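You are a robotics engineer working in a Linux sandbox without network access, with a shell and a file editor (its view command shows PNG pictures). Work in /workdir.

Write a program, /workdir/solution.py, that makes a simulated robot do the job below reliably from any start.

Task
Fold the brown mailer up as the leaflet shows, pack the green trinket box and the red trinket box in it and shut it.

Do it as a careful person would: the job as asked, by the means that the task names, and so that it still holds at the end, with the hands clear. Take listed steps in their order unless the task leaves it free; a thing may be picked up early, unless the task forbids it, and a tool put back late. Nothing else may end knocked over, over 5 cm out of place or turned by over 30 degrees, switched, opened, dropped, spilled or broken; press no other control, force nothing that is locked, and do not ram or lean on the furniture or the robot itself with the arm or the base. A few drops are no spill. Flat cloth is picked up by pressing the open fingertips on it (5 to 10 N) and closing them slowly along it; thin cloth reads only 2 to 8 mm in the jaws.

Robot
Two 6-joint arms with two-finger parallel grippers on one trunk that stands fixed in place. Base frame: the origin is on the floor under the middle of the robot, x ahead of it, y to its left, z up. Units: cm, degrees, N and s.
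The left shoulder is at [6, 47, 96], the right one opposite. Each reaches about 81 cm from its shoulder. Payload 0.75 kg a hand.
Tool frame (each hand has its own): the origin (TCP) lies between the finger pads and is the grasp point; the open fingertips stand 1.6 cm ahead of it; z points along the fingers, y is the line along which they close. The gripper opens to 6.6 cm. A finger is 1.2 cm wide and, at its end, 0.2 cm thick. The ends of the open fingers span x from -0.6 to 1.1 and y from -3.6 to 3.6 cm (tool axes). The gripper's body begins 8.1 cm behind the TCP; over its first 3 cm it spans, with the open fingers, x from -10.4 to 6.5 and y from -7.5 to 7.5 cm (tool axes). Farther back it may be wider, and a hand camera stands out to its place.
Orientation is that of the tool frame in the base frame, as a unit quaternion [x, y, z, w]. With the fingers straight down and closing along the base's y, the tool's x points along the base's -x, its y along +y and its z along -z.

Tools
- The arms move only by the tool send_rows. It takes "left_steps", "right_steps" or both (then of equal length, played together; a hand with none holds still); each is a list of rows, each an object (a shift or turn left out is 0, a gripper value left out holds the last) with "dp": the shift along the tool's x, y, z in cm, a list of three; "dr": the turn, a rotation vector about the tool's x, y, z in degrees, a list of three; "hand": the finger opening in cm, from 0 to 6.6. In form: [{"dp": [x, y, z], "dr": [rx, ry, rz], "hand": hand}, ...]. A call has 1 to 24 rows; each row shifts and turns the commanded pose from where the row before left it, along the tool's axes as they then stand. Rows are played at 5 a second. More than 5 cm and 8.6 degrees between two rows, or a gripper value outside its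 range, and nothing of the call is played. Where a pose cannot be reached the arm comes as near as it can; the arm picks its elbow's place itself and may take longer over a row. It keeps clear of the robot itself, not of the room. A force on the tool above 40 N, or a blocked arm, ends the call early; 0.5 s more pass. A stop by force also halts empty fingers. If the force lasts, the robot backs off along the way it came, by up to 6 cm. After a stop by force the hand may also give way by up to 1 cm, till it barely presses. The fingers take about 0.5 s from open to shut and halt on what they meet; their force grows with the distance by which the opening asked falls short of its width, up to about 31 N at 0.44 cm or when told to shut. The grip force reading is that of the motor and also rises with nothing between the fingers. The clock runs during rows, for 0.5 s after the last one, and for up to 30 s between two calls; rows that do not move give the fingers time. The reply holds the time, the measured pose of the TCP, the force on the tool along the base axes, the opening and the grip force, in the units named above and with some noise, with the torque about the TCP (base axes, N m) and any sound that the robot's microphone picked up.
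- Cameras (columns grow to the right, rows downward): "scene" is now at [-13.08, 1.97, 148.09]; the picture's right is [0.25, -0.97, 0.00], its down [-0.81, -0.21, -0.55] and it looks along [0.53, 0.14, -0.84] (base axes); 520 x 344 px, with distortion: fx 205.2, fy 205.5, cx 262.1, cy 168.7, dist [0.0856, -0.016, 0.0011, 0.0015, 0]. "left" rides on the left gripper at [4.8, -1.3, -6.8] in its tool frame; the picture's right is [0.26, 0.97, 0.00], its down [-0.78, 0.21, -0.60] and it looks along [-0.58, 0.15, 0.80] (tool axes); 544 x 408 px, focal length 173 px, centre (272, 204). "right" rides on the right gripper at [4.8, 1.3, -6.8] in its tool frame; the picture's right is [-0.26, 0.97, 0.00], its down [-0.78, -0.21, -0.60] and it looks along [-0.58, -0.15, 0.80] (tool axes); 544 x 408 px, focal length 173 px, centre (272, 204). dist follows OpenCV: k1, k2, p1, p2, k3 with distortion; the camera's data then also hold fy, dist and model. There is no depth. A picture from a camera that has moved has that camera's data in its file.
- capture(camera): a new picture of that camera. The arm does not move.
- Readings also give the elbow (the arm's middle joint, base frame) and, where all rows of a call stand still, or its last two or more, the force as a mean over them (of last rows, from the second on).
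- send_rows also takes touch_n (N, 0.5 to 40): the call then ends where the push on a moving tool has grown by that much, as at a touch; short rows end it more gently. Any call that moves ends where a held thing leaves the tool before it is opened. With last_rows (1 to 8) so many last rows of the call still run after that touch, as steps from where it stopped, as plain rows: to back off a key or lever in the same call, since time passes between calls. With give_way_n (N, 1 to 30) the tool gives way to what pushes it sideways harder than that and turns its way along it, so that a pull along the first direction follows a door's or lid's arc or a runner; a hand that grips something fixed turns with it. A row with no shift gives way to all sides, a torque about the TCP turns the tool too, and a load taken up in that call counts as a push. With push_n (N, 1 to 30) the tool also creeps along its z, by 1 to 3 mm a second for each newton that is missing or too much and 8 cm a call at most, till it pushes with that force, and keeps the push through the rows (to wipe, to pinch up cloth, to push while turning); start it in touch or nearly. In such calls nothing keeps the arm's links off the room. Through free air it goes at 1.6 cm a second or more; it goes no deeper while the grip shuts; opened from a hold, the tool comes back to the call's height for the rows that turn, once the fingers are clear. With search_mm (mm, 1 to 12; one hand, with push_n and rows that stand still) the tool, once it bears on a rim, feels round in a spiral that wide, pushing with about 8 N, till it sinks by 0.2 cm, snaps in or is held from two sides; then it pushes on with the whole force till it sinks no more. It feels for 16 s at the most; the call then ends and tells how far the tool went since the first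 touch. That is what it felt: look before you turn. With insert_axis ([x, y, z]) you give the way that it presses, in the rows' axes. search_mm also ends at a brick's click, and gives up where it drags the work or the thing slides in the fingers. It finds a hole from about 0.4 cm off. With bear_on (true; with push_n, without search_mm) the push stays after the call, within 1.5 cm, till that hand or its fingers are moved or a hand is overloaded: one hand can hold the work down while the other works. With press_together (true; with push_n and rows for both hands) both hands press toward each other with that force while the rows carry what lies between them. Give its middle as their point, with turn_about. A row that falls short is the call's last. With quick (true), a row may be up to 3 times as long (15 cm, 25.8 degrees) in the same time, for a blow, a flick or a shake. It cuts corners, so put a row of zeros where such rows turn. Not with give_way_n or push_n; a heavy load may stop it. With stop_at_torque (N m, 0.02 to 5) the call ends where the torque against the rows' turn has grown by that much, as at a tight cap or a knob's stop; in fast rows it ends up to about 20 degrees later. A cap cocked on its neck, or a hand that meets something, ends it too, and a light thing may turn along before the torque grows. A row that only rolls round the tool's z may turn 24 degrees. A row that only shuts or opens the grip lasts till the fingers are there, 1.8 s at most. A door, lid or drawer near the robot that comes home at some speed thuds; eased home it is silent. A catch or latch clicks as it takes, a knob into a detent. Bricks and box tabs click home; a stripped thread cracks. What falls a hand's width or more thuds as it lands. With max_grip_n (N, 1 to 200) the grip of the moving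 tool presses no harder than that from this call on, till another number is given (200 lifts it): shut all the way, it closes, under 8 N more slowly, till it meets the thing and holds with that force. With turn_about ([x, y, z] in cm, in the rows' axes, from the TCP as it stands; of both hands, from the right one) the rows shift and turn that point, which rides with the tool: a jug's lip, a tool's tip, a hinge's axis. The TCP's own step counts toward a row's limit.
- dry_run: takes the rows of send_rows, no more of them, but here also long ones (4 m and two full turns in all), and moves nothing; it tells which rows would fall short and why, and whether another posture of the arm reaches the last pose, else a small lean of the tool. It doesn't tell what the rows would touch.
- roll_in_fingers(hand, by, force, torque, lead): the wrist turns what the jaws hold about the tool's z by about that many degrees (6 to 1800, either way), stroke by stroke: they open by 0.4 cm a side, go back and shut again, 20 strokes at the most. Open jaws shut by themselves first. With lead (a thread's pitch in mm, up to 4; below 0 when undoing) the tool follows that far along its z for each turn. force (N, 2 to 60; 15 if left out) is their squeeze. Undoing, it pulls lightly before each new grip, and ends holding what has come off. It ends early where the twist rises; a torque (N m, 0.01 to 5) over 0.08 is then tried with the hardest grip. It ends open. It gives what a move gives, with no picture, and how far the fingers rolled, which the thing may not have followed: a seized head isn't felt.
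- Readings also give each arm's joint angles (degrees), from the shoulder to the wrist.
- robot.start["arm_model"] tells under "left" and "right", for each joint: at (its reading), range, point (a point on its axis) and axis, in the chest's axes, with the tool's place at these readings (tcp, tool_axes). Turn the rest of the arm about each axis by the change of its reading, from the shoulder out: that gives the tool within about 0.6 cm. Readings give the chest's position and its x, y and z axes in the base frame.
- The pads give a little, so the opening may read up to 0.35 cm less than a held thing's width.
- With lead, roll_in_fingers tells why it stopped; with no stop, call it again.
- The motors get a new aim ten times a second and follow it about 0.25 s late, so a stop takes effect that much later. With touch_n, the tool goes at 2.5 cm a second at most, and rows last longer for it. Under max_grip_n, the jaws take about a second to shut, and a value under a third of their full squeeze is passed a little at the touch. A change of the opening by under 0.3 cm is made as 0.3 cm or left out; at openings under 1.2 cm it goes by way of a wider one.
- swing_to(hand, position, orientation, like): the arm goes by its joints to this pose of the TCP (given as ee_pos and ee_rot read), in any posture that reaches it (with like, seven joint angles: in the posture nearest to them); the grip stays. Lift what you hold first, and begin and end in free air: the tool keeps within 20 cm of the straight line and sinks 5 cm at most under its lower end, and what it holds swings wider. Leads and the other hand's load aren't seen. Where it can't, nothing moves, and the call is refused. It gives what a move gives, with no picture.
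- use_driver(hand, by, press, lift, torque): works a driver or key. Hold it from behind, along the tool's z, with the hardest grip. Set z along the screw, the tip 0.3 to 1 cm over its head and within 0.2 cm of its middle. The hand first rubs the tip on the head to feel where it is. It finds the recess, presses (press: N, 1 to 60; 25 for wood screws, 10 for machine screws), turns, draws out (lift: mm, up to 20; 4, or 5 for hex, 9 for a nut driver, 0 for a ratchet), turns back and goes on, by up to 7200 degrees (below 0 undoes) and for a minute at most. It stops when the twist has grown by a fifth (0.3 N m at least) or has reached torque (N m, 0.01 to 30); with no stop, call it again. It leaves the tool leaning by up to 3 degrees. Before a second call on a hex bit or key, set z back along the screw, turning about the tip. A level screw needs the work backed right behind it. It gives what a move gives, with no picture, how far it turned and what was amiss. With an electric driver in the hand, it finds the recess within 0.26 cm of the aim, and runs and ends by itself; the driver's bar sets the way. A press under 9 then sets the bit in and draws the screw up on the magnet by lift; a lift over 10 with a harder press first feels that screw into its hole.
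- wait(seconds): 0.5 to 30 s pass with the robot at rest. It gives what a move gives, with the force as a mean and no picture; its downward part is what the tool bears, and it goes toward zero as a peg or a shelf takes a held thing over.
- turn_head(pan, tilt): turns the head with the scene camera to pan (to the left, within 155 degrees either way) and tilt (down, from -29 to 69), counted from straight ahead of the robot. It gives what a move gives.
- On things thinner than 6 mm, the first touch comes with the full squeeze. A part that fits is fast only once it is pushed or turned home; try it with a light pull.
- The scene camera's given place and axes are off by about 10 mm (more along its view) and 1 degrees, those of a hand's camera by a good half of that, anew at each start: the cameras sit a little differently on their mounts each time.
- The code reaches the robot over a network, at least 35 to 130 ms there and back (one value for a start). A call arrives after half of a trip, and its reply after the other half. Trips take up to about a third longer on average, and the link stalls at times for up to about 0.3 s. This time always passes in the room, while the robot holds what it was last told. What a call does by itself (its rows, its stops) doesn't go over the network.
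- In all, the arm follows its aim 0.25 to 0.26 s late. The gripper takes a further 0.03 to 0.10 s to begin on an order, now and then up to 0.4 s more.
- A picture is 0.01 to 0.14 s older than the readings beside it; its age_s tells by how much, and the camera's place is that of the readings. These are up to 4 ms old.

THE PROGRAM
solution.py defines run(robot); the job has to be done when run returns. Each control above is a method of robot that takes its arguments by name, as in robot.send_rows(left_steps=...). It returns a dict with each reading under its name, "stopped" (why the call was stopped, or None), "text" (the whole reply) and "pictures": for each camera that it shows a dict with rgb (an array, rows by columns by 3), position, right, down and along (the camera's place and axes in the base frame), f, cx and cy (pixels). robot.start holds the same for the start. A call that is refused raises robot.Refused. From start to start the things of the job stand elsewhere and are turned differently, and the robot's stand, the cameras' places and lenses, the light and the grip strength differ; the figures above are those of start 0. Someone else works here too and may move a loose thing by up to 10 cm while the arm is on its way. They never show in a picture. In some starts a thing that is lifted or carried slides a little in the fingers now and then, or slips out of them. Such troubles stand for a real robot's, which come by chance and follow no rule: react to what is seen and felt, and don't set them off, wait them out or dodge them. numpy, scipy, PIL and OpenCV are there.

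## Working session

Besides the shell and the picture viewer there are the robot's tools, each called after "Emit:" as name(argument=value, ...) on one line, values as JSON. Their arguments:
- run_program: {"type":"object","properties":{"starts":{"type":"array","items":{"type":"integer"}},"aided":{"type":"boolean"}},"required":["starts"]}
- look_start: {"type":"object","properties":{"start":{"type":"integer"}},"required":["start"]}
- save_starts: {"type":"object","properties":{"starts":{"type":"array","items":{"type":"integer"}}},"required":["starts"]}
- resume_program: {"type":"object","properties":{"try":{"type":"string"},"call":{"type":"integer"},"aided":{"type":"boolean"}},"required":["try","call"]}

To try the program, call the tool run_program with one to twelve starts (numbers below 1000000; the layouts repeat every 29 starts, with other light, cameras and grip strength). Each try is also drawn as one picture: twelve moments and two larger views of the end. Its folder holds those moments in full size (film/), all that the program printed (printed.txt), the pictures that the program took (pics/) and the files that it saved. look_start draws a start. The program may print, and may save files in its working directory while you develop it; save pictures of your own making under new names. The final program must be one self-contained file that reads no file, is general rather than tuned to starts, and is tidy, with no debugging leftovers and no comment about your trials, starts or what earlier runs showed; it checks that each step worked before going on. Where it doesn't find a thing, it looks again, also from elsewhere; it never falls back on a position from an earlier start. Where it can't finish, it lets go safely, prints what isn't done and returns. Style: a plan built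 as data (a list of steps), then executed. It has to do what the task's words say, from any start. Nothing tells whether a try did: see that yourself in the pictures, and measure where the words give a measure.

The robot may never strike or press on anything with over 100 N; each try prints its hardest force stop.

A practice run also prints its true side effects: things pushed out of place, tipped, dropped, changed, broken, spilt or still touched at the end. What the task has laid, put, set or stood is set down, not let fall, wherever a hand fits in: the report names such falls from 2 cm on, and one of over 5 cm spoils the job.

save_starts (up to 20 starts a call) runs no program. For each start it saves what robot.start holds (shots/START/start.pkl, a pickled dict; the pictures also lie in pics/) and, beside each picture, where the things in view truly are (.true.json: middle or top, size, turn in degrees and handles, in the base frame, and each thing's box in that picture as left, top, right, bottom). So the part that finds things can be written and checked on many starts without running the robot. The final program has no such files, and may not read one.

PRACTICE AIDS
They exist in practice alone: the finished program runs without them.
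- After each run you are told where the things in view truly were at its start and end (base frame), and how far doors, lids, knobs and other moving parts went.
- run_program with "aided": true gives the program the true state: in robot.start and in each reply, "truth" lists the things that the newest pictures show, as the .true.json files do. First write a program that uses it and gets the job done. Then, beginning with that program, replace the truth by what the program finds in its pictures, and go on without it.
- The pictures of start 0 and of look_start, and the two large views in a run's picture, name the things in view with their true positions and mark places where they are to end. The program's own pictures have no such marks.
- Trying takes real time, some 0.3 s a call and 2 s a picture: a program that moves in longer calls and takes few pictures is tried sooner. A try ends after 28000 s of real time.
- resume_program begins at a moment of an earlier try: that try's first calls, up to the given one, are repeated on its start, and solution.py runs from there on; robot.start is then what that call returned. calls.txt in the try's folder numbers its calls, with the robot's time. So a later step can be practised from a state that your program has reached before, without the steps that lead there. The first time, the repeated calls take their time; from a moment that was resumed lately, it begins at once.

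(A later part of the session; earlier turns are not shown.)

Emit:
run_program(starts=[1,2,12,3,8,14,17,20,23,26], aided=true)

```text
start 1: the program ran to its end; ended at 1889 s after 1283 calls; force stops 0; side effects: parcel board was pushed out of place; picture: runs/061_start1/film.png
truly, at the start (base frame, cm): brown mailer middle [30.9, 18.9, 74.1], turned -78.0 degrees; green trinket box middle [53.6, -1.1, 75.7], turned 164.0 degrees; brown mailer inside top [31.3, 19.0, 74.3], turned -78.0 degrees; red trinket box middle [46.5, 1.0, 75.7], turned 164.0 degrees; brown mailer left lid wing middle [45.3, 31.2, 74.1], turned to 0.0 degrees (shut 90.0, open 0.0); brown mailer left back ear middle [36.8, 30.8, 74.1], turned to 0.0 degrees (shut 90.0, open 0.0); brown mailer lid middle [47.0, 22.2, 74.1], turned to -0.0 degrees (shut 90.0, open 0.0); mailer leaflet middle [61.1, 46.4, 87.3], turned -34.0 degrees; brown mailer back wall middle [39.1, 20.6, 74.1], turned to -0.0 degrees (shut 90.0, open 0.0); brown mailer tuck flap middle [54.6, 23.8, 74.1], turned to -0.0 degrees (shut 90.0, open 0.0); brown mailer right inner wall middle [34.3, 2.4, 74.1], turned to 0.0 degrees (shut 90.0, open 0.0); brown mailer right wall top middle [33.7, 5.2, 74.1], turned to 0.0 degrees (shut 90.0, open 0.0); brown mailer right front ear middle [25.0, 7.0, 74.1], turned to -0.0 degrees (shut 90.0, open 0.0); brown mailer left outer wall middle [28.7, 29.7, 74.1], turned to -0.0 degrees (shut 90.0, open 0.0); brown mailer right outer wall middle [33.1, 8.2, 74.1], turned to -0.0 degrees (shut 90.0, open 0.0); brown mailer left wall top middle [28.1, 32.6, 74.1], turned to 0.0 degrees (shut 90.0, open 0.0)
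truly, at the end (base frame, cm): brown mailer middle [37.9, 10.6, 74.1], turned -68.0 degrees; green trinket box middle [36.1, 14.4, 75.4], turned -78.0 degrees; brown mailer inside top [38.3, 10.8, 74.3], turned -68.0 degrees; red trinket box middle [39.5, 5.8, 75.4], turned -64.0 degrees; brown mailer tuck flap middle [35.5, 9.7, 88.2], turned to 70.9 degrees (shut 90.0, open 0.0); brown mailer right lid wing middle [41.4, 4.4, 83.2], turned to 92.5 degrees (shut 90.0, open 0.0); brown mailer left lid wing middle [36.1, 17.6, 83.2], turned to 91.0 degrees (shut 90.0, open 0.0); brown mailer lid middle [40.3, 11.6, 84.1], turned to 31.2 degrees (shut 90.0, open 0.0); brown mailer right wall top middle [40.9, 3.2, 79.5], turned to 90.2 degrees (shut 90.0, open 0.0); brown mailer left wall top middle [34.9, 18.1, 79.4], turned to 91.7 degrees (shut 90.0, open 0.0); brown mailer right outer wall middle [41.0, 2.9, 76.8], turned to 89.5 degrees (shut 90.0, open 0.0); brown mailer right inner wall middle [40.8, 3.6, 76.8], turned to 89.1 degrees (shut 90.0, open 0.0); brown mailer right front ear middle [37.9, 2.0, 76.7], turned to 89.5 degrees (shut 90.0, open 0.0); brown mailer left outer wall middle [34.8, 18.4, 76.8], turned to 89.5 degrees (shut 90.0, open 0.0); brown mailer left inner wall middle [35.1, 17.7, 76.8], turned to 87.6 degrees (shut 90.0, open 0.0); brown mailer left front ear middle [32.0, 16.9, 76.7], turned to 89.5 degrees (shut 90.0, open 0.0)
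truly, parts that move: brown mailer left lid wing turns from 90 (shut) to 0 (open) degrees: 0 at the start, 0 to 172 on the way, 91 at the end; brown mailer left back ear turns from 90 (shut) to 0 (open) degrees: 0 at the start, 0 to 172 on the way, 89.5 at the end; brown mailer lid turns from 90 (shut) to 0 (open) degrees: -0 at the start, -0.5 to 56.7 on the way, 31.2 at the end; brown mailer back wall turns from 90 (shut) to 0 (open) degrees: -0 at the start, -0.1 to 92.5 on the way, 91.3 at the end; brown mailer tuck flap turns from 90 (shut) to 0 (open) degrees: -0 at the start, -0.7 to 126 on the way, 70.9 at the end; brown mailer right inner wall turns from 90 (shut) to 0 (open) degrees: 0 at the start, 0 to 108.9 on the way, 89.1 at the end; brown mailer right wall top turns from 90 (shut) to 0 (open) degrees: 0 at the start, -0.1 to 97.9 on the way, 90.2 at the end; brown mailer right front ear turns from 90 (shut) to 0 (open) degrees: -0 at the start, -20.5 to 165.9 on the way, 89.5 at the end

start 2: the program ran to its end; ended at 1734 s after 1096 calls; force stops 0; side effects: parcel board was pushed out of place; picture: runs/061_start2/film.png
truly, at the start (base frame, cm): brown mailer middle [30.1, 9.9, 74.1], turned -62.0 degrees; green trinket box middle [62.0, -6.5, 75.7], turned 151.0 degrees; brown mailer inside top [30.5, 10.1, 74.3], turned -62.0 degrees; red trinket box middle [55.5, -2.9, 75.7], turned 151.0 degrees; brown mailer right inner wall middle [38.0, -5.1, 74.1], turned to 0.0 degrees (shut 90.0, open 0.0); brown mailer right wall top middle [36.7, -2.5, 74.1], turned to 0.0 degrees (shut 90.0, open 0.0); brown mailer right front ear middle [27.8, -3.2, 74.1], turned to -0.0 degrees (shut 90.0, open 0.0); brown mailer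 right outer wall middle [35.3, 0.1, 74.1], turned to -0.0 degrees (shut 90.0, open 0.0); brown mailer left back ear middle [32.5, 22.9, 74.1], turned to 0.0 degrees (shut 90.0, open 0.0); brown mailer back wall middle [37.5, 13.7, 74.1], turned to -0.0 degrees (shut 90.0, open 0.0); brown mailer left lid wing middle [40.6, 25.7, 74.1], turned to 0.0 degrees (shut 90.0, open 0.0); brown mailer lid middle [44.7, 17.5, 74.1], turned to -0.0 degrees (shut 90.0, open 0.0); brown mailer left outer wall middle [25.0, 19.6, 74.1], turned to -0.0 degrees (shut 90.0, open 0.0); brown mailer left wall top middle [23.6, 22.3, 74.1], turned to 0.0 degrees (shut 90.0, open 0.0); brown mailer right back ear middle [42.2, 4.4, 74.1], turned to 0.0 degrees (shut 90.0, open 0.0); brown mailer tuck flap middle [51.6, 21.1, 74.1], turned to -0.0 degrees (shut 90.0, open 0.0)
truly, at the end (base frame, cm): brown mailer middle [37.0, 3.1, 74.1], turned -69.0 degrees; green trinket box middle [56.1, -18.8, 75.7], turned 174.0 degrees; brown mailer inside top [37.4, 3.2, 74.3], turned -69.0 degrees; red trinket box middle [48.6, -18.6, 75.7], turned 173.0 degrees; brown mailer right inner wall middle [40.4, -5.6, 80.0], turned to 64.8 degrees (shut 90.0, open 0.0); brown mailer right wall top middle [41.3, -7.9, 78.6], turned to 40.8 degrees (shut 90.0, open 0.0); brown mailer right lid wing middle [52.3, -0.8, 82.3], turned to -1.0 degrees (shut 90.0, open 0.0); brown mailer left lid wing middle [45.7, 16.2, 82.4], turned to 0.1 degrees (shut 90.0, open 0.0); brown mailer left back ear middle [39.2, 12.5, 77.7], turned to 89.5 degrees (shut 90.0, open 0.0); brown mailer left front ear middle [31.0, 9.3, 76.9], turned to 88.9 degrees (shut 90.0, open 0.0); brown mailer right back ear middle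 [45.0, -2.5, 77.7], turned to 87.3 degrees (shut 90.0, open 0.0); brown mailer right front ear middle [36.8, -5.8, 76.9], turned to 86.6 degrees (shut 90.0, open 0.0); brown mailer right outer wall middle [40.7, -6.3, 76.2], turned to 50.3 degrees (shut 90.0, open 0.0); brown mailer lid middle [48.9, 7.7, 82.3], turned to 0.1 degrees (shut 90.0, open 0.0); brown mailer tuck flap middle [53.7, 9.5, 88.1], turned to 0.1 degrees (shut 90.0, open 0.0); brown mailer front wall middle [31.6, 0.9, 76.8], turned to 85.4 degrees (shut 90.0, open 0.0)
truly, parts that move: brown mailer right inner wall turns from 90 (shut) to 0 (open) degrees: 0 at the start, 0 to 114.2 on the way, 64.8 at the end; brown mailer right wall top turns from 90 (shut) to 0 (open) degrees: 0 at the start, -0.3 to 76.1 on the way, 40.8 at the end; brown mailer right front ear turns from 90 (shut) to 0 (open) degrees: -0 at the start, -36.5 to 165.2 on the way, 86.6 at the end; brown mailer right outer wall turns from 90 (shut) to 0 (open) degrees: -0 at the start, -0 to 91.6 on the way, 50.3 at the end; brown mailer left back ear turns from 90 (shut) to 0 (open) degrees: 0 at the start, 0 to 172 on the way, 89.5 at the end; brown mailer back wall turns from 90 (shut) to 0 (open) degrees: -0 at the start, -0.1 to 92.5 on the way, 48.7 at the end; brown mailer left lid wing turns from 90 (shut) to 0 (open) degrees: 0 at the start, 0 to 0.2 on the way, 0.1 at the end; brown mailer lid turns from 90 (shut) to 0 (open) degrees: -0 at the start, -0.6 to 0.1 on the way, 0.1 at the end

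start 12: the program ran to its end; ended at 1628 s after 1019 calls; force stops 0; side effects: parcel board was pushed out of place; picture: runs/061_start12/film.png
truly, at the start (base frame, cm): brown mailer middle [37.0, 13.0, 74.1], turned -26.0 degrees; green trinket box middle [55.3, -4.4, 75.7], turned -101.0 degrees; brown mailer inside top [37.2, 13.4, 74.3], turned -26.0 degrees; red trinket box middle [53.9, -11.7, 75.7], turned -101.0 degrees; brown mailer right front ear middle [42.9, 1.1, 74.1], turned to -0.0 degrees (shut 90.0, open 0.0); brown mailer front wall middle [33.5, 5.6, 74.1], turned to 0.0 degrees (shut 90.0, open 0.0); goods board middle [54.6, -8.1, 74.3], turned -101.0 degrees; brown mailer right outer wall middle [47.0, 8.3, 74.1], turned to -0.0 degrees (shut 90.0, open 0.0); brown mailer left front ear middle [24.1, 10.2, 74.1], turned to -0.0 degrees (shut 90.0, open 0.0); brown mailer right wall top middle [49.6, 7.0, 74.1], turned to 0.0 degrees (shut 90.0, open 0.0); brown mailer right inner wall middle [52.3, 5.7, 74.1], turned to 0.0 degrees (shut 90.0, open 0.0); brown mailer left back ear middle [31.2, 24.9, 74.1], turned to 0.0 degrees (shut 90.0, open 0.0); brown mailer back wall middle [40.7, 20.5, 74.1], turned to -0.0 degrees (shut 90.0, open 0.0); brown mailer left lid wing middle [36.0, 31.9, 74.1], turned to 0.0 degrees (shut 90.0, open 0.0); brown mailer left outer wall middle [27.1, 17.8, 74.1], turned to -0.0 degrees (shut 90.0, open 0.0); brown mailer lid middle [44.2, 27.8, 74.1], turned to -0.0 degrees (shut 90.0, open 0.0)
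truly, at the end (base frame, cm): brown mailer middle [35.6, 3.8, 74.1], turned -65.0 degrees; green trinket box middle [56.7, -14.1, 75.7], turned -101.0 degrees; brown mailer inside top [36.0, 3.9, 74.3], turned -65.0 degrees; red trinket box middle [55.3, -21.6, 75.7], turned -101.0 degrees; brown mailer right inner wall middle [39.5, -4.4, 80.1], turned to 71.7 degrees (shut 90.0, open 0.0); brown mailer right wall top middle [40.5, -6.6, 78.8], turned to 31.8 degrees (shut 90.0, open 0.0); brown mailer right lid wing middle [51.2, 1.1, 82.3], turned to -0.2 degrees (shut 90.0, open 0.0); brown mailer left lid wing middle [43.4, 17.6, 82.3], turned to -0.0 degrees (shut 90.0, open 0.0); brown mailer left back ear middle [37.1, 13.4, 77.7], turned to 89.0 degrees (shut 90.0, open 0.0); brown mailer left front ear middle [28.5, 10.5, 76.7], turned to 64.0 degrees (shut 90.0, open 0.0); brown mailer right back ear middle [44.0, -1.2, 77.7], turned to 88.2 degrees (shut 90.0, open 0.0); brown mailer right outer wall middle [39.9, -5.2, 76.3], turned to 54.2 degrees (shut 90.0, open 0.0); brown mailer right front ear middle [36.2, -5.0, 76.7], turned to 85.6 degrees (shut 90.0, open 0.0); brown mailer lid middle [47.2, 9.3, 82.2], turned to -0.1 degrees (shut 90.0, open 0.0); brown mailer left outer wall middle [30.9, 13.7, 74.2], turned to 0.3 degrees (shut 90.0, open 0.0); brown mailer tuck flap middle [51.9, 11.5, 87.9], turned to -0.7 degrees (shut 90.0, open 0.0)
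truly, parts that move: brown mailer right front ear turns from 90 (shut) to 0 (open) degrees: -0 at the start, -49 to 155.9 on the way, 85.6 at the end; brown mailer front wall turns from 90 (shut) to 0 (open) degrees: 0 at the start, 0 to 152.9 on the way, 88.1 at the end; brown mailer right outer wall turns from 90 (shut) to 0 (open) degrees: -0 at the start, -0 to 94.1 on the way, 54.2 at the end; brown mailer left front ear turns from 90 (shut) to 0 (open) degrees: -0 at the start, -49 to 155 on the way, 64 at the end; brown mailer right wall top turns from 90 (shut) to 0 (open) degrees: 0 at the start, -13.3 to 65.3 on the way, 31.8 at the end; brown mailer right inner wall turns from 90 (shut) to 0 (open) degrees: 0 at the start, 0 to 124 on the way, 71.7 at the end; brown mailer left back ear turns from 90 (shut) to 0 (open) degrees: 0 at the start, 0 to 171.5 on the way, 89 at the end; brown mailer back wall turns from 90 (shut) to 0 (open) degrees: -0 at the start, -0 to 92.5 on the way, 48.2 at the end

start 3: the program ran to its end; ended at 1832 s after 1130 calls; force stops 0; side effects: parcel board was pushed out of place; picture: runs/061_start3/film.png
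truly, at the start (base frame, cm): brown mailer middle [33.3, 11.6, 74.1], turned -45.0 degrees; green trinket box middle [57.9, -15.1, 75.7], turned 42.0 degrees; brown mailer inside top [33.6, 11.9, 74.3], turned -45.0 degrees; red trinket box middle [63.4, -10.2, 75.7], turned 42.0 degrees; brown mailer left outer wall middle [25.5, 19.4, 74.1], turned to -0.0 degrees (shut 90.0, open 0.0); brown mailer left back ear middle [31.7, 24.8, 74.1], turned to 0.0 degrees (shut 90.0, open 0.0); brown mailer back wall middle [39.2, 17.5, 74.1], turned to -0.0 degrees (shut 90.0, open 0.0); brown mailer left wall top middle [23.4, 21.5, 74.1], turned to 0.0 degrees (shut 90.0, open 0.0); brown mailer left inner wall middle [21.3, 23.6, 74.1], turned to 0.0 degrees (shut 90.0, open 0.0); brown mailer left front ear middle [20.1, 13.2, 74.1], turned to -0.0 degrees (shut 90.0, open 0.0); brown mailer front wall middle [27.4, 5.8, 74.1], turned to 0.0 degrees (shut 90.0, open 0.0); brown mailer left lid wing middle [38.6, 29.8, 74.1], turned to 0.0 degrees (shut 90.0, open 0.0); brown mailer lid middle [44.9, 23.2, 74.1], turned to -0.0 degrees (shut 90.0, open 0.0); brown mailer right outer wall middle [41.1, 3.8, 74.1], turned to -0.0 degrees (shut 90.0, open 0.0); brown mailer right back ear middle [46.5, 10.0, 74.1], turned to 0.0 degrees (shut 90.0, open 0.0); brown mailer right front ear middle [34.9, -1.6, 74.1], turned to -0.0 degrees (shut 90.0, open 0.0)
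truly, at the end (base frame, cm): brown mailer middle [35.4, 3.7, 74.1], turned -103.0 degrees; green trinket box middle [50.0, -24.0, 75.7], turned 41.0 degrees; brown mailer inside top [35.8, 3.6, 74.3], turned -103.0 degrees; red trinket box middle [55.7, -19.0, 75.7], turned 41.0 degrees; brown mailer tuck flap middle [41.8, 2.3, 92.7], turned to -0.0 degrees (shut 90.0, open 0.0); brown mailer right lid wing middle [39.3, -6.5, 85.1], turned to 0.1 degrees (shut 90.0, open 0.0); brown mailer left lid wing middle [43.5, 11.2, 85.1], turned to 0.1 degrees (shut 90.0, open 0.0); brown mailer lid middle [41.4, 2.3, 84.9], turned to -0.4 degrees (shut 90.0, open 0.0); brown mailer left inner wall middle [37.4, 12.3, 79.4], turned to 63.8 degrees (shut 90.0, open 0.0); brown mailer right wall top middle [33.6, -4.1, 79.5], turned to 90.2 degrees (shut 90.0, open 0.0); brown mailer left wall top middle [38.0, 14.9, 78.7], turned to 55.2 degrees (shut 90.0, open 0.0); brown mailer right outer wall middle [33.5, -4.4, 76.8], turned to 89.4 degrees (shut 90.0, open 0.0); brown mailer right inner wall middle [33.7, -3.7, 76.8], turned to 89.0 degrees (shut 90.0, open 0.0); brown mailer left front ear middle [34.1, 12.3, 76.7], turned to 88.6 degrees (shut 90.0, open 0.0); brown mailer right front ear middle [30.5, -3.4, 76.7], turned to 89.5 degrees (shut 90.0, open 0.0); brown mailer left outer wall middle [37.7, 13.5, 76.2], turned to 51.8 degrees (shut 90.0, open 0.0)
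truly, parts that move: brown mailer left outer wall turns from 90 (shut) to 0 (open) degrees: -0 at the start, -0 to 90.5 on the way, 51.8 at the end; brown mailer left back ear turns from 90 (shut) to 0 (open) degrees: 0 at the start, 0 to 172 on the way, 87.9 at the end; brown mailer back wall turns from 90 (shut) to 0 (open) degrees: -0 at the start, -0 to 92.5 on the way, 87.7 at the end; brown mailer left wall top turns from 90 (shut) to 0 (open) degrees: 0 at the start, 0 to 99.3 on the way, 55.2 at the end; brown mailer left inner wall turns from 90 (shut) to 0 (open) degrees: 0 at the start, -0.1 to 117.8 on the way, 63.8 at the end; brown mailer left front ear turns from 90 (shut) to 0 (open) degrees: -0 at the start, -72.2 to 169.1 on the way, 88.6 at the end; brown mailer front wall turns from 90 (shut) to 0 (open) degrees: 0 at the start, 0 to 159.5 on the way, 89.6 at the end; brown mailer left lid wing turns from 90 (shut) to 0 (open) degrees: 0 at the start, 0 to 0.2 on the way, 0.1 at the end

start 8: the program ran to its end; ended at 1537 s after 977 calls; force stops 0; side effects: none; picture: runs/061_start8/film.png
truly, at the start (base frame, cm): brown mailer middle [34.6, 15.9, 74.1], turned -57.0 degrees; green trinket box middle [59.7, -7.7, 75.7], turned -73.0 degrees; brown mailer inside top [35.0, 16.1, 74.3], turned -57.0 degrees; red trinket box middle [61.9, -14.8, 75.7], turned -73.0 degrees; brown mailer back wall middle [41.6, 20.4, 74.1], turned to -0.0 degrees (shut 90.0, open 0.0); brown mailer left back ear middle [35.9, 29.1, 74.1], turned to 0.0 degrees (shut 90.0, open 0.0); brown mailer left outer wall middle [28.7, 25.1, 74.1], turned to -0.0 degrees (shut 90.0, open 0.0); brown mailer left wall top middle [27.1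, 27.7, 74.1], turned to 0.0 degrees (shut 90.0, open 0.0); brown mailer front wall middle [27.7, 11.4, 74.1], turned to 0.0 degrees (shut 90.0, open 0.0); brown mailer lid middle [48.5, 24.8, 74.1], turned to -0.0 degrees (shut 90.0, open 0.0); brown mailer left lid wing middle [43.7, 32.5, 74.1], turned to 0.0 degrees (shut 90.0, open 0.0); brown mailer left inner wall middle [25.5, 30.1, 74.1], turned to 0.0 degrees (shut 90.0, open 0.0); brown mailer left front ear middle [22.1, 20.3, 74.1], turned to -0.0 degrees (shut 90.0, open 0.0); brown mailer right back ear middle [47.2, 11.5, 74.1], turned to 0.0 degrees (shut 90.0, open 0.0); brown mailer right outer wall middle [40.6, 6.6, 74.1], turned to -0.0 degrees (shut 90.0, open 0.0); brown mailer right lid wing middle [53.5, 17.2, 74.1], turned to 0.0 degrees (shut 90.0, open 0.0)
truly, at the end (base frame, cm): brown mailer left wall top middle [35.8, 12.5, 79.5], turned to 88.7 degrees (shut 90.0, open 0.0); brown mailer right wall top middle [38.6, -3.3, 79.5], turned to 89.7 degrees (shut 90.0, open 0.0); brown mailer left lid wing middle [35.9, 11.7, 77.3], turned to 90.4 degrees (shut 90.0, open 0.0); brown mailer lid middle [37.2, 4.6, 79.2], turned to 91.1 degrees (shut 90.0, open 0.0); brown mailer left inner wall middle [35.9, 12.2, 76.9], turned to 90.5 degrees (shut 90.0, open 0.0); brown mailer left outer wall middle [35.7, 12.9, 76.8], turned to 89.5 degrees (shut 90.0, open 0.0); brown mailer right lid wing middle [38.4, -2.5, 77.3], turned to 88.8 degrees (shut 90.0, open 0.0); brown mailer right outer wall middle [38.6, -3.6, 76.8], turned to 89.5 degrees (shut 90.0, open 0.0); brown mailer right inner wall middle [38.5, -2.9, 76.9], turned to 89.6 degrees (shut 90.0, open 0.0); brown mailer front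 wall middle [31.6, 3.6, 76.8], turned to 89.1 degrees (shut 90.0, open 0.0); brown mailer tuck flap middle [31.9, 3.7, 76.7], turned to 88.5 degrees (shut 90.0, open 0.0); brown mailer back wall middle [42.7, 5.6, 76.8], turned to 91.3 degrees (shut 90.0, open 0.0); goods board middle [60.7, -11.4, 74.3], turned -72.0 degrees; mailer leaflet middle [67.9, 37.7, 87.3], turned -52.0 degrees
truly, parts that move: brown mailer back wall turns from 90 (shut) to 0 (open) degrees: -0 at the start, -0.1 to 92.5 on the way, 91.3 at the end; brown mailer left back ear turns from 90 (shut) to 0 (open) degrees: 0 at the start, 0 to 172 on the way, 89.5 at the end; brown mailer left outer wall turns from 90 (shut) to 0 (open) degrees: -0 at the start, -0 to 90.6 on the way, 89.5 at the end; brown mailer left wall top turns from 90 (shut) to 0 (open) degrees: 0 at the start, -0.1 to 98.8 on the way, 88.7 at the end; brown mailer front wall turns from 90 (shut) to 0 (open) degrees: 0 at the start, 0 to 160.5 on the way, 89.1 at the end; brown mailer lid turns from 90 (shut) to 0 (open) degrees: -0 at the start, -0.2 to 91.1 on the way, 91.1 at the end; brown mailer left lid wing turns from 90 (shut) to 0 (open) degrees: 0 at the start, 0 to 172 on the way, 90.4 at the end; brown mailer left inner wall turns from 90 (shut) to 0 (open) degrees: 0 at the start, -0.1 to 105.4 on the way, 90.5 at the end

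start 14: the program ran to its end; ended at 1541 s after 982 calls; force stops 1, the hardest at 40 N; side effects: none; picture: runs/061_start14/film.png
truly, at the start (base frame, cm): brown mailer middle [35.3, 15.5, 74.1], turned -82.0 degrees; green trinket box middle [65.6, -9.1, 75.7], turned -162.0 degrees; brown mailer inside top [35.7, 15.6, 74.3], turned -82.0 degrees; red trinket box middle [58.6, -11.4, 75.7], turned -162.0 degrees; brown mailer front wall middle [27.1, 14.3, 74.1], turned to 0.0 degrees (shut 90.0, open 0.0); brown mailer left front ear middle [25.7, 24.7, 74.1], turned to -0.0 degrees (shut 90.0, open 0.0); brown mailer left outer wall middle [33.7, 26.4, 74.1], turned to -0.0 degrees (shut 90.0, open 0.0); brown mailer left wall top middle [33.3, 29.4, 74.1], turned to 0.0 degrees (shut 90.0, open 0.0); brown mailer back wall middle [43.5, 16.7, 74.1], turned to -0.0 degrees (shut 90.0, open 0.0); brown mailer right front ear middle [28.7, 4.0, 74.1], turned to -0.0 degrees (shut 90.0, open 0.0); brown mailer right outer wall middle [36.9, 4.7, 74.1], turned to -0.0 degrees (shut 90.0, open 0.0); brown mailer left back ear middle [41.9, 27.1, 74.1], turned to 0.0 degrees (shut 90.0, open 0.0); brown mailer left inner wall middle [32.9, 32.3, 74.1], turned to 0.0 degrees (shut 90.0, open 0.0); brown mailer right wall top middle [37.3, 1.7, 74.1], turned to 0.0 degrees (shut 90.0, open 0.0); brown mailer right back ear middle [44.9, 6.4, 74.1], turned to 0.0 degrees (shut 90.0, open 0.0); brown mailer right inner wall middle [37.8, -1.2, 74.1], turned to 0.0 degrees (shut 90.0, open 0.0)
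truly, at the end (base frame, cm): brown mailer left wall top middle [36.7, 12.6, 79.5], turned to 89.7 degrees (shut 90.0, open 0.0); brown mailer right wall top middle [41.8, -2.6, 79.5], turned to 89.3 degrees (shut 90.0, open 0.0); brown mailer left lid wing middle [37.0, 11.8, 77.3], turned to 90.6 degrees (shut 90.0, open 0.0); brown mailer left outer wall middle [36.6, 13.0, 76.8], turned to 89.5 degrees (shut 90.0, open 0.0); brown mailer left inner wall middle [36.8, 12.3, 76.9], turned to 89.5 degrees (shut 90.0, open 0.0); brown mailer right lid wing middle [41.5, -1.7, 77.3], turned to 92.0 degrees (shut 90.0, open 0.0); brown mailer right outer wall middle [41.9, -2.9, 76.8], turned to 89.5 degrees (shut 90.0, open 0.0); brown mailer right inner wall middle [41.7, -2.2, 76.9], turned to 89.9 degrees (shut 90.0, open 0.0); brown mailer lid middle [39.3, 5.0, 79.2], turned to 91.2 degrees (shut 90.0, open 0.0); brown mailer front wall middle [33.9, 3.2, 76.8], turned to 89.2 degrees (shut 90.0, open 0.0); brown mailer tuck flap middle [34.2, 3.3, 76.7], turned to 88.3 degrees (shut 90.0, open 0.0); brown mailer back wall middle [44.6, 6.8, 76.8], turned to 91.2 degrees (shut 90.0, open 0.0); goods board middle [62.3, -10.4, 74.3], turned -162.0 degrees
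truly, parts that move: brown mailer front wall turns from 90 (shut) to 0 (open) degrees: 0 at the start, 0 to 158.5 on the way, 89.2 at the end; brown mailer left front ear turns from 90 (shut) to 0 (open) degrees: -0 at the start, -67.2 to 164.4 on the way, 89.5 at the end; brown mailer left outer wall turns from 90 (shut) to 0 (open) degrees: -0 at the start, -0 to 90.5 on the way, 89.5 at the end; brown mailer left wall top turns from 90 (shut) to 0 (open) degrees: 0 at the start, 0 to 89.7 on the way, 89.7 at the end; brown mailer back wall turns from 90 (shut) to 0 (open) degrees: -0 at the start, -0 to 92.5 on the way, 91.2 at the end; brown mailer right front ear turns from 90 (shut) to 0 (open) degrees: -0 at the start, -67.2 to 159.4 on the way, 89.5 at the end; brown mailer right outer wall turns from 90 (shut) to 0 (open) degrees: -0 at the start, -0 to 91 on the way, 89.5 at the end; brown mailer left back ear turns from 90 (shut) to 0 (open) degrees: 0 at the start, 0 to 172 on the way, 89.5 at the end

start 17: the program ran to its end; ended at 1494 s after 939 calls; force stops 0; side effects: none; picture: runs/061_start17/film.png
truly, at the start (base frame, cm): brown mailer middle [28.7, 5.5, 74.1], turned -45.0 degrees; green trinket box middle [63.6, -15.9, 75.7], turned 79.0 degrees; brown mailer inside top [28.9, 5.8, 74.3], turned -45.0 degrees; red trinket box middle [65.0, -8.6, 75.7], turned 79.0 degrees; brown mailer lid middle [40.2, 17.2, 74.1], turned to -0.0 degrees (shut 90.0, open 0.0); brown mailer left lid wing middle [33.8, 23.7, 74.1], turned to 0.0 degrees (shut 90.0, open 0.0); brown mailer back wall middle [34.5, 11.5, 74.1], turned to -0.0 degrees (shut 90.0, open 0.0); brown mailer tuck flap middle [45.7, 22.8, 74.1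], turned to -0.0 degrees (shut 90.0, open 0.0); brown mailer left back ear middle [26.9, 18.7, 74.1], turned to 0.0 degrees (shut 90.0, open 0.0); brown mailer right lid wing middle [46.8, 10.9, 74.1], turned to 0.0 degrees (shut 90.0, open 0.0); brown mailer right back ear middle [41.8, 4.0, 74.1], turned to 0.0 degrees (shut 90.0, open 0.0); brown mailer left outer wall middle [20.8, 13.3, 74.1], turned to -0.0 degrees (shut 90.0, open 0.0); brown mailer right outer wall middle [36.5, -2.2, 74.1], turned to -0.0 degrees (shut 90.0, open 0.0); brown mailer right wall top middle [38.6, -4.3, 74.1], turned to 0.0 degrees (shut 90.0, open 0.0); brown mailer front wall middle [22.8, -0.3, 74.1], turned to -0.0 degrees (shut 90.0, open 0.0); brown mailer right inner wall middle [40.7, -6.3, 74.1], turned to 0.0 degrees (shut 90.0, open 0.0)
truly, at the end (base frame, cm): brown mailer right wall top middle [39.2, -6.4, 79.5], turned to 89.6 degrees (shut 90.0, open 0.0); brown mailer left wall top middle [33.4, 8.5, 79.5], turned to 90.3 degrees (shut 90.0, open 0.0); brown mailer right lid wing middle [38.9, -5.7, 77.3], turned to 89.0 degrees (shut 90.0, open 0.0); brown mailer lid middle [36.4, 1.1, 79.2], turned to 91.2 degrees (shut 90.0, open 0.0); brown mailer right outer wall middle [39.3, -6.7, 76.8], turned to 89.5 degrees (shut 90.0, open 0.0); brown mailer right inner wall middle [39.1, -6.1, 76.9], turned to 89.6 degrees (shut 90.0, open 0.0); brown mailer left lid wing middle [33.7, 7.8, 77.3], turned to 90.5 degrees (shut 90.0, open 0.0); brown mailer left outer wall middle [33.3, 8.9, 76.8], turned to 89.5 degrees (shut 90.0, open 0.0); brown mailer left inner wall middle [33.6, 8.2, 76.8], turned to 88.9 degrees (shut 90.0, open 0.0); brown mailer front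 wall middle [31.0, -1.0, 76.8], turned to 89.2 degrees (shut 90.0, open 0.0); brown mailer tuck flap middle [31.3, -0.9, 76.7], turned to 88.4 degrees (shut 90.0, open 0.0); brown mailer back wall middle [41.5, 3.1, 76.8], turned to 91.2 degrees (shut 90.0, open 0.0); goods board middle [64.4, -12.3, 74.3], turned 79.0 degrees
truly, parts that move: brown mailer lid turns from 90 (shut) to 0 (open) degrees: -0 at the start, -0.6 to 91.2 on the way, 91.2 at the end; brown mailer left lid wing turns from 90 (shut) to 0 (open) degrees: 0 at the start, 0 to 172 on the way, 90.5 at the end; brown mailer back wall turns from 90 (shut) to 0 (open) degrees: -0 at the start, -0.1 to 92.5 on the way, 91.2 at the end; brown mailer tuck flap turns from 90 (shut) to 0 (open) degrees: -0 at the start, -0 to 124.3 on the way, 88.4 at the end; brown mailer left back ear turns from 90 (shut) to 0 (open) degrees: 0 at the start, 0 to 172 on the way, 89.5 at the end; brown mailer right lid wing turns from 90 (shut) to 0 (open) degrees: 0 at the start, 0 to 172 on the way, 89 at the end; brown mailer right back ear turns from 90 (shut) to 0 (open) degrees: 0 at the start, 0 to 172 on the way, 89.5 at the end; brown mailer left outer wall turns from 90 (shut) to 0 (open) degrees: -0 at the start, -0 to 90.5 on the way, 89.5 at the end

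start 20: the program ran to its end; ended at 781 s after 536 calls; force stops 2, the hardest at 40 N; side effects: parcel board was pushed out of place; picture: runs/061_start20/film.png
truly, at the start (base frame, cm): brown mailer middle [30.4, 6.8, 74.1], turned -53.0 degrees; green trinket box middle [58.5, -6.6, 75.7], turned -83.0 degrees; brown mailer inside top [30.7, 7.0, 74.3], turned -53.0 degrees; red trinket box middle [59.4, -13.9, 75.7], turned -83.0 degrees; brown mailer lid middle [43.5, 16.7, 74.1], turned to -0.0 degrees (shut 90.0, open 0.0); brown mailer left lid wing middle [38.0, 24.1, 74.1], turned to 0.0 degrees (shut 90.0, open 0.0); brown mailer back wall middle [37.0, 11.8, 74.1], turned to -0.0 degrees (shut 90.0, open 0.0); brown mailer left back ear middle [30.5, 20.0, 74.1], turned to 0.0 degrees (shut 90.0, open 0.0); brown mailer tuck flap middle [49.6, 21.4, 74.1], turned to -0.0 degrees (shut 90.0, open 0.0); brown mailer right lid wing middle [49.1, 9.5, 74.1], turned to 0.0 degrees (shut 90.0, open 0.0); brown mailer left outer wall middle [23.7, 15.5, 74.1], turned to -0.0 degrees (shut 90.0, open 0.0); brown mailer right back ear middle [43.2, 3.4, 74.1], turned to 0.0 degrees (shut 90.0, open 0.0); brown mailer left wall top middle [21.9, 17.9, 74.1], turned to 0.0 degrees (shut 90.0, open 0.0); brown mailer left inner wall middle [20.1, 20.2, 74.1], turned to 0.0 degrees (shut 90.0, open 0.0); brown mailer right outer wall middle [37.0, -2.0, 74.1], turned to -0.0 degrees (shut 90.0, open 0.0); brown mailer front wall middle [23.8, 1.8, 74.1], turned to 0.0 degrees (shut 90.0, open 0.0)
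truly, at the end (base frame, cm): brown mailer middle [42.5, 8.9, 74.1], turned -73.0 degrees; green trinket box middle [52.4, -18.4, 75.7], turned -88.0 degrees; brown mailer inside top [42.8, 9.0, 74.3], turned -73.0 degrees; red trinket box middle [52.6, -26.0, 75.7], turned -88.0 degrees; brown mailer front wall middle [34.5, 6.5, 74.2], turned to 1.2 degrees (shut 90.0, open 0.0); brown mailer left front ear middle [31.6, 16.6, 74.2], turned to 0.3 degrees (shut 90.0, open 0.0); brown mailer right front ear middle [37.7, -3.5, 74.2], turned to 0.2 degrees (shut 90.0, open 0.0); brown mailer left outer wall middle [39.3, 19.5, 74.2], turned to 0.5 degrees (shut 90.0, open 0.0); brown mailer left wall top middle [38.4, 22.3, 74.2], turned to 0.1 degrees (shut 90.0, open 0.0); brown mailer left inner wall middle [37.5, 25.1, 74.2], turned to 0.0 degrees (shut 90.0, open 0.0); brown mailer right outer wall middle [45.6, -1.6, 74.2], turned to 0.4 degrees (shut 90.0, open 0.0); brown mailer right wall top middle [46.5, -4.5, 74.2], turned to -0.2 degrees (shut 90.0, open 0.0); brown mailer left back ear middle [47.2, 21.3, 74.2], turned to 0.7 degrees (shut 90.0, open 0.0); brown mailer back wall middle [50.4, 11.3, 74.2], turned to 0.1 degrees (shut 90.0, open 0.0); brown mailer right inner wall middle [47.4, -7.3, 74.2], turned to -0.1 degrees (shut 90.0, open 0.0); brown mailer right back ear middle [53.3, 1.3, 74.2], turned to 0.6 degrees (shut 90.0, open 0.0)
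truly, parts that move: brown mailer lid turns from 90 (shut) to 0 (open) degrees: -0 at the start, -0.1 to 0.1 on the way, -0.1 at the end; brown mailer left lid wing turns from 90 (shut) to 0 (open) degrees: 0 at the start, 0 to 0.3 on the way, 0.3 at the end; brown mailer back wall turns from 90 (shut) to 0 (open) degrees: -0 at the start, -0.1 to 0.1 on the way, 0.1 at the end; brown mailer left back ear turns from 90 (shut) to 0 (open) degrees: 0 at the start, 0 to 0.7 on the way, 0.7 at the end; brown mailer tuck flap turns from 90 (shut) to 0 (open) degrees: -0 at the start, -0 to 0.4 on the way, 0.4 at the end; brown mailer right lid wing turns from 90 (shut) to 0 (open) degrees: 0 at the start, 0 to 0.4 on the way, 0.3 at the end; brown mailer left outer wall turns from 90 (shut) to 0 (open) degrees: -0 at the start, -0 to 0.5 on the way, 0.5 at the end; brown mailer right back ear turns from 90 (shut) to 0 (open) degrees: 0 at the start, 0 to 0.6 on the way, 0.6 at the end

start 23: the program ran to its end; ended at 1624 s after 1047 calls; force stops 1, the hardest at 40 N; side effects: none; picture: runs/061_start23/film.png
truly, at the start (base frame, cm): brown mailer middle [31.6, 15.8, 74.1], turned -19.0 degrees; green trinket box middle [60.0, -8.3, 75.7], turned 158.0 degrees; brown mailer inside top [31.8, 16.2, 74.3], turned -19.0 degrees; red trinket box middle [53.1, -5.5, 75.7], turned 158.0 degrees; brown mailer lid middle [37.0, 31.3, 74.1], turned to -0.0 degrees (shut 90.0, open 0.0); brown mailer right lid wing middle [45.6, 28.5, 74.1], turned to 0.0 degrees (shut 90.0, open 0.0); brown mailer tuck flap middle [39.5, 38.7, 74.1], turned to -0.0 degrees (shut 90.0, open 0.0); brown mailer back wall middle [34.3, 23.7, 74.1], turned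 to -0.0 degrees (shut 90.0, open 0.0); brown mailer right back ear middle [44.2, 20.1, 74.1], turned to 0.0 degrees (shut 90.0, open 0.0); brown mailer left lid wing middle [28.4, 34.4, 74.1], turned to 0.0 degrees (shut 90.0, open 0.0); mailer leaflet middle [63.7, 43.5, 87.3], turned -55.0 degrees; brown mailer left back ear middle [24.4, 26.9, 74.1], turned to 0.0 degrees (shut 90.0, open 0.0); brown mailer right outer wall middle [42.0, 12.2, 74.1], turned to -0.0 degrees (shut 90.0, open 0.0); brown mailer right wall top middle [44.9, 11.3, 74.1], turned to 0.0 degrees (shut 90.0, open 0.0); brown mailer right inner wall middle [47.6, 10.3, 74.1], turned to 0.0 degrees (shut 90.0, open 0.0); brown mailer left outer wall middle [21.2, 19.3, 74.1], turned to -0.0 degrees (shut 90.0, open 0.0)
truly, at the end (base frame, cm): brown mailer right wall top middle [39.7, -3.3, 79.5], turned to 88.5 degrees (shut 90.0, open 0.0); brown mailer left wall top middle [38.0, 12.7, 79.5], turned to 89.7 degrees (shut 90.0, open 0.0); brown mailer lid middle [38.9, 4.7, 79.2], turned to 91.1 degrees (shut 90.0, open 0.0); brown mailer right lid wing middle [39.6, -2.4, 77.3], turned to 91.0 degrees (shut 90.0, open 0.0); brown mailer right inner wall middle [39.7, -2.9, 76.9], turned to 90.7 degrees (shut 90.0, open 0.0); brown mailer right outer wall middle [39.8, -3.6, 76.8], turned to 89.5 degrees (shut 90.0, open 0.0); brown mailer left lid wing middle [38.1, 11.8, 77.3], turned to 90.3 degrees (shut 90.0, open 0.0); brown mailer left outer wall middle [38.0, 13.0, 76.8], turned to 89.5 degrees (shut 90.0, open 0.0); brown mailer left inner wall middle [38.1, 12.3, 76.9], turned to 89.5 degrees (shut 90.0, open 0.0); brown mailer front wall middle [33.2, 4.1, 76.8], turned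 to 89.2 degrees (shut 90.0, open 0.0); brown mailer tuck flap middle [33.5, 4.1, 76.7], turned to 88.4 degrees (shut 90.0, open 0.0); brown mailer back wall middle [44.4, 5.3, 76.8], turned to 91.3 degrees (shut 90.0, open 0.0); goods board middle [56.3, -7.0, 74.3], turned 167.0 degrees; mailer leaflet middle [64.2, 44.0, 87.3], turned -53.0 degrees
truly, parts that move: brown mailer lid turns from 90 (shut) to 0 (open) degrees: -0 at the start, -0.8 to 91.1 on the way, 91.1 at the end; brown mailer right lid wing turns from 90 (shut) to 0 (open) degrees: 0 at the start, -2.2 to 172 on the way, 91 at the end; brown mailer tuck flap turns from 90 (shut) to 0 (open) degrees: -0 at the start, -0 to 121.9 on the way, 88.4 at the end; brown mailer back wall turns from 90 (shut) to 0 (open) degrees: -0 at the start, -0.2 to 92.5 on the way, 91.3 at the end; brown mailer right back ear turns from 90 (shut) to 0 (open) degrees: 0 at the start, 0 to 172 on the way, 89.5 at the end; brown mailer left lid wing turns from 90 (shut) to 0 (open) degrees: 0 at the start, 0 to 172 on the way, 90.3 at the end; brown mailer left back ear turns from 90 (shut) to 0 (open) degrees: 0 at the start, 0 to 172 on the way, 89.5 at the end; brown mailer right outer wall turns from 90 (shut) to 0 (open) degrees: -0 at the start, -0 to 91.8 on the way, 89.5 at the end

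start 26: the program ran to its end; ended at 1477 s after 980 calls; force stops 0; side effects: parcel board was pushed out of place; picture: runs/061_start26/film.png
truly, at the start (base frame, cm): brown mailer middle [30.3, 19.9, 74.1], turned -54.0 degrees; green trinket box middle [60.3, -10.6, 75.7], turned 110.0 degrees; brown mailer inside top [30.6, 20.1, 74.3], turned -54.0 degrees; red trinket box middle [57.8, -3.6, 75.7], turned 110.0 degrees; brown mailer right front ear middle [29.8, 6.6, 74.1], turned to -0.0 degrees (shut 90.0, open 0.0); brown mailer right inner wall middle [40.2, 6.2, 74.1], turned to 0.0 degrees (shut 90.0, open 0.0); brown mailer right wall top middle [38.5, 8.6, 74.1], turned to 0.0 degrees (shut 90.0, open 0.0); mailer leaflet middle [58.7, 47.3, 87.3], turned -54.0 degrees; brown mailer right outer wall middle [36.7, 11.0, 74.1], turned to -0.0 degrees (shut 90.0, open 0.0); brown mailer left lid wing middle [38.4, 37.0, 74.1], turned to 0.0 degrees (shut 90.0, open 0.0); brown mailer lid middle [43.6, 29.5, 74.1], turned to -0.0 degrees (shut 90.0, open 0.0); brown mailer tuck flap middle [49.9, 34.1, 74.1], turned to -0.0 degrees (shut 90.0, open 0.0); brown mailer back wall middle [37.0, 24.8, 74.1], turned to -0.0 degrees (shut 90.0, open 0.0); brown mailer left back ear middle [30.8, 33.2, 74.1], turned to 0.0 degrees (shut 90.0, open 0.0); brown mailer right lid wing middle [49.0, 22.2, 74.1], turned to 0.0 degrees (shut 90.0, open 0.0); goods board middle [59.1, -7.1, 74.3], turned 110.0 degrees
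truly, at the end (base frame, cm): brown mailer middle [35.5, 2.3, 74.1], turned -65.0 degrees; green trinket box middle [56.7, -24.0, 75.7], turned 103.0 degrees; brown mailer inside top [35.8, 2.5, 74.3], turned -65.0 degrees; red trinket box middle [55.0, -16.3, 75.7], turned 103.0 degrees; brown mailer right inner wall middle [39.3, -6.1, 80.0], turned to 68.9 degrees (shut 90.0, open 0.0); brown mailer right wall top middle [40.3, -8.3, 78.6], turned to 36.1 degrees (shut 90.0, open 0.0); brown mailer right lid wing middle [51.0, -0.6, 82.3], turned to 0.2 degrees (shut 90.0, open 0.0); brown mailer right back ear middle [43.8, -2.7, 77.7], turned to 87.4 degrees (shut 90.0, open 0.0); brown mailer left lid wing middle [43.4, 16.0, 82.3], turned to 0.1 degrees (shut 90.0, open 0.0); brown mailer left back ear middle [37.1, 12.0, 77.7], turned to 88.6 degrees (shut 90.0, open 0.0); brown mailer right outer wall middle [39.6, -6.7, 76.2], turned to 51.4 degrees (shut 90.0, open 0.0); brown mailer right front ear middle [35.9, -6.5, 76.8], turned to 84.2 degrees (shut 90.0, open 0.0); brown mailer left front ear middle [29.2, 8.2, 76.8], turned to 91.7 degrees (shut 90.0, open 0.0); brown mailer lid middle [47.2, 7.7, 82.2], turned to 0.3 degrees (shut 90.0, open 0.0); brown mailer tuck flap middle [51.8, 9.8, 88.0], turned to 0.1 degrees (shut 90.0, open 0.0); brown mailer front wall middle [30.2, -0.1, 76.8], turned to 86.9 degrees (shut 90.0, open 0.0)
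truly, parts that move: brown mailer right front ear turns from 90 (shut) to 0 (open) degrees: -0 at the start, -75.2 to 160.7 on the way, 84.2 at the end; brown mailer right inner wall turns from 90 (shut) to 0 (open) degrees: 0 at the start, 0 to 122.2 on the way, 68.9 at the end; brown mailer right wall top turns from 90 (shut) to 0 (open) degrees: 0 at the start, -0.1 to 70.7 on the way, 36.1 at the end; brown mailer right outer wall turns from 90 (shut) to 0 (open) degrees: -0 at the start, -0 to 90.8 on the way, 51.4 at the end; brown mailer left lid wing turns from 90 (shut) to 0 (open) degrees: 0 at the start, 0 to 0.3 on the way, 0.1 at the end; brown mailer lid turns from 90 (shut) to 0 (open) degrees: -0 at the start, -0.5 to 0.3 on the way, 0.3 at the end; brown mailer tuck flap turns from 90 (shut) to 0 (open) degrees: -0 at the start, -0 to 0.3 on the way, 0.1 at the end; brown mailer back wall turns from 90 (shut) to 0 (open) degrees: -0 at the start, -0.1 to 92.5 on the way, 48.1 at the end
```

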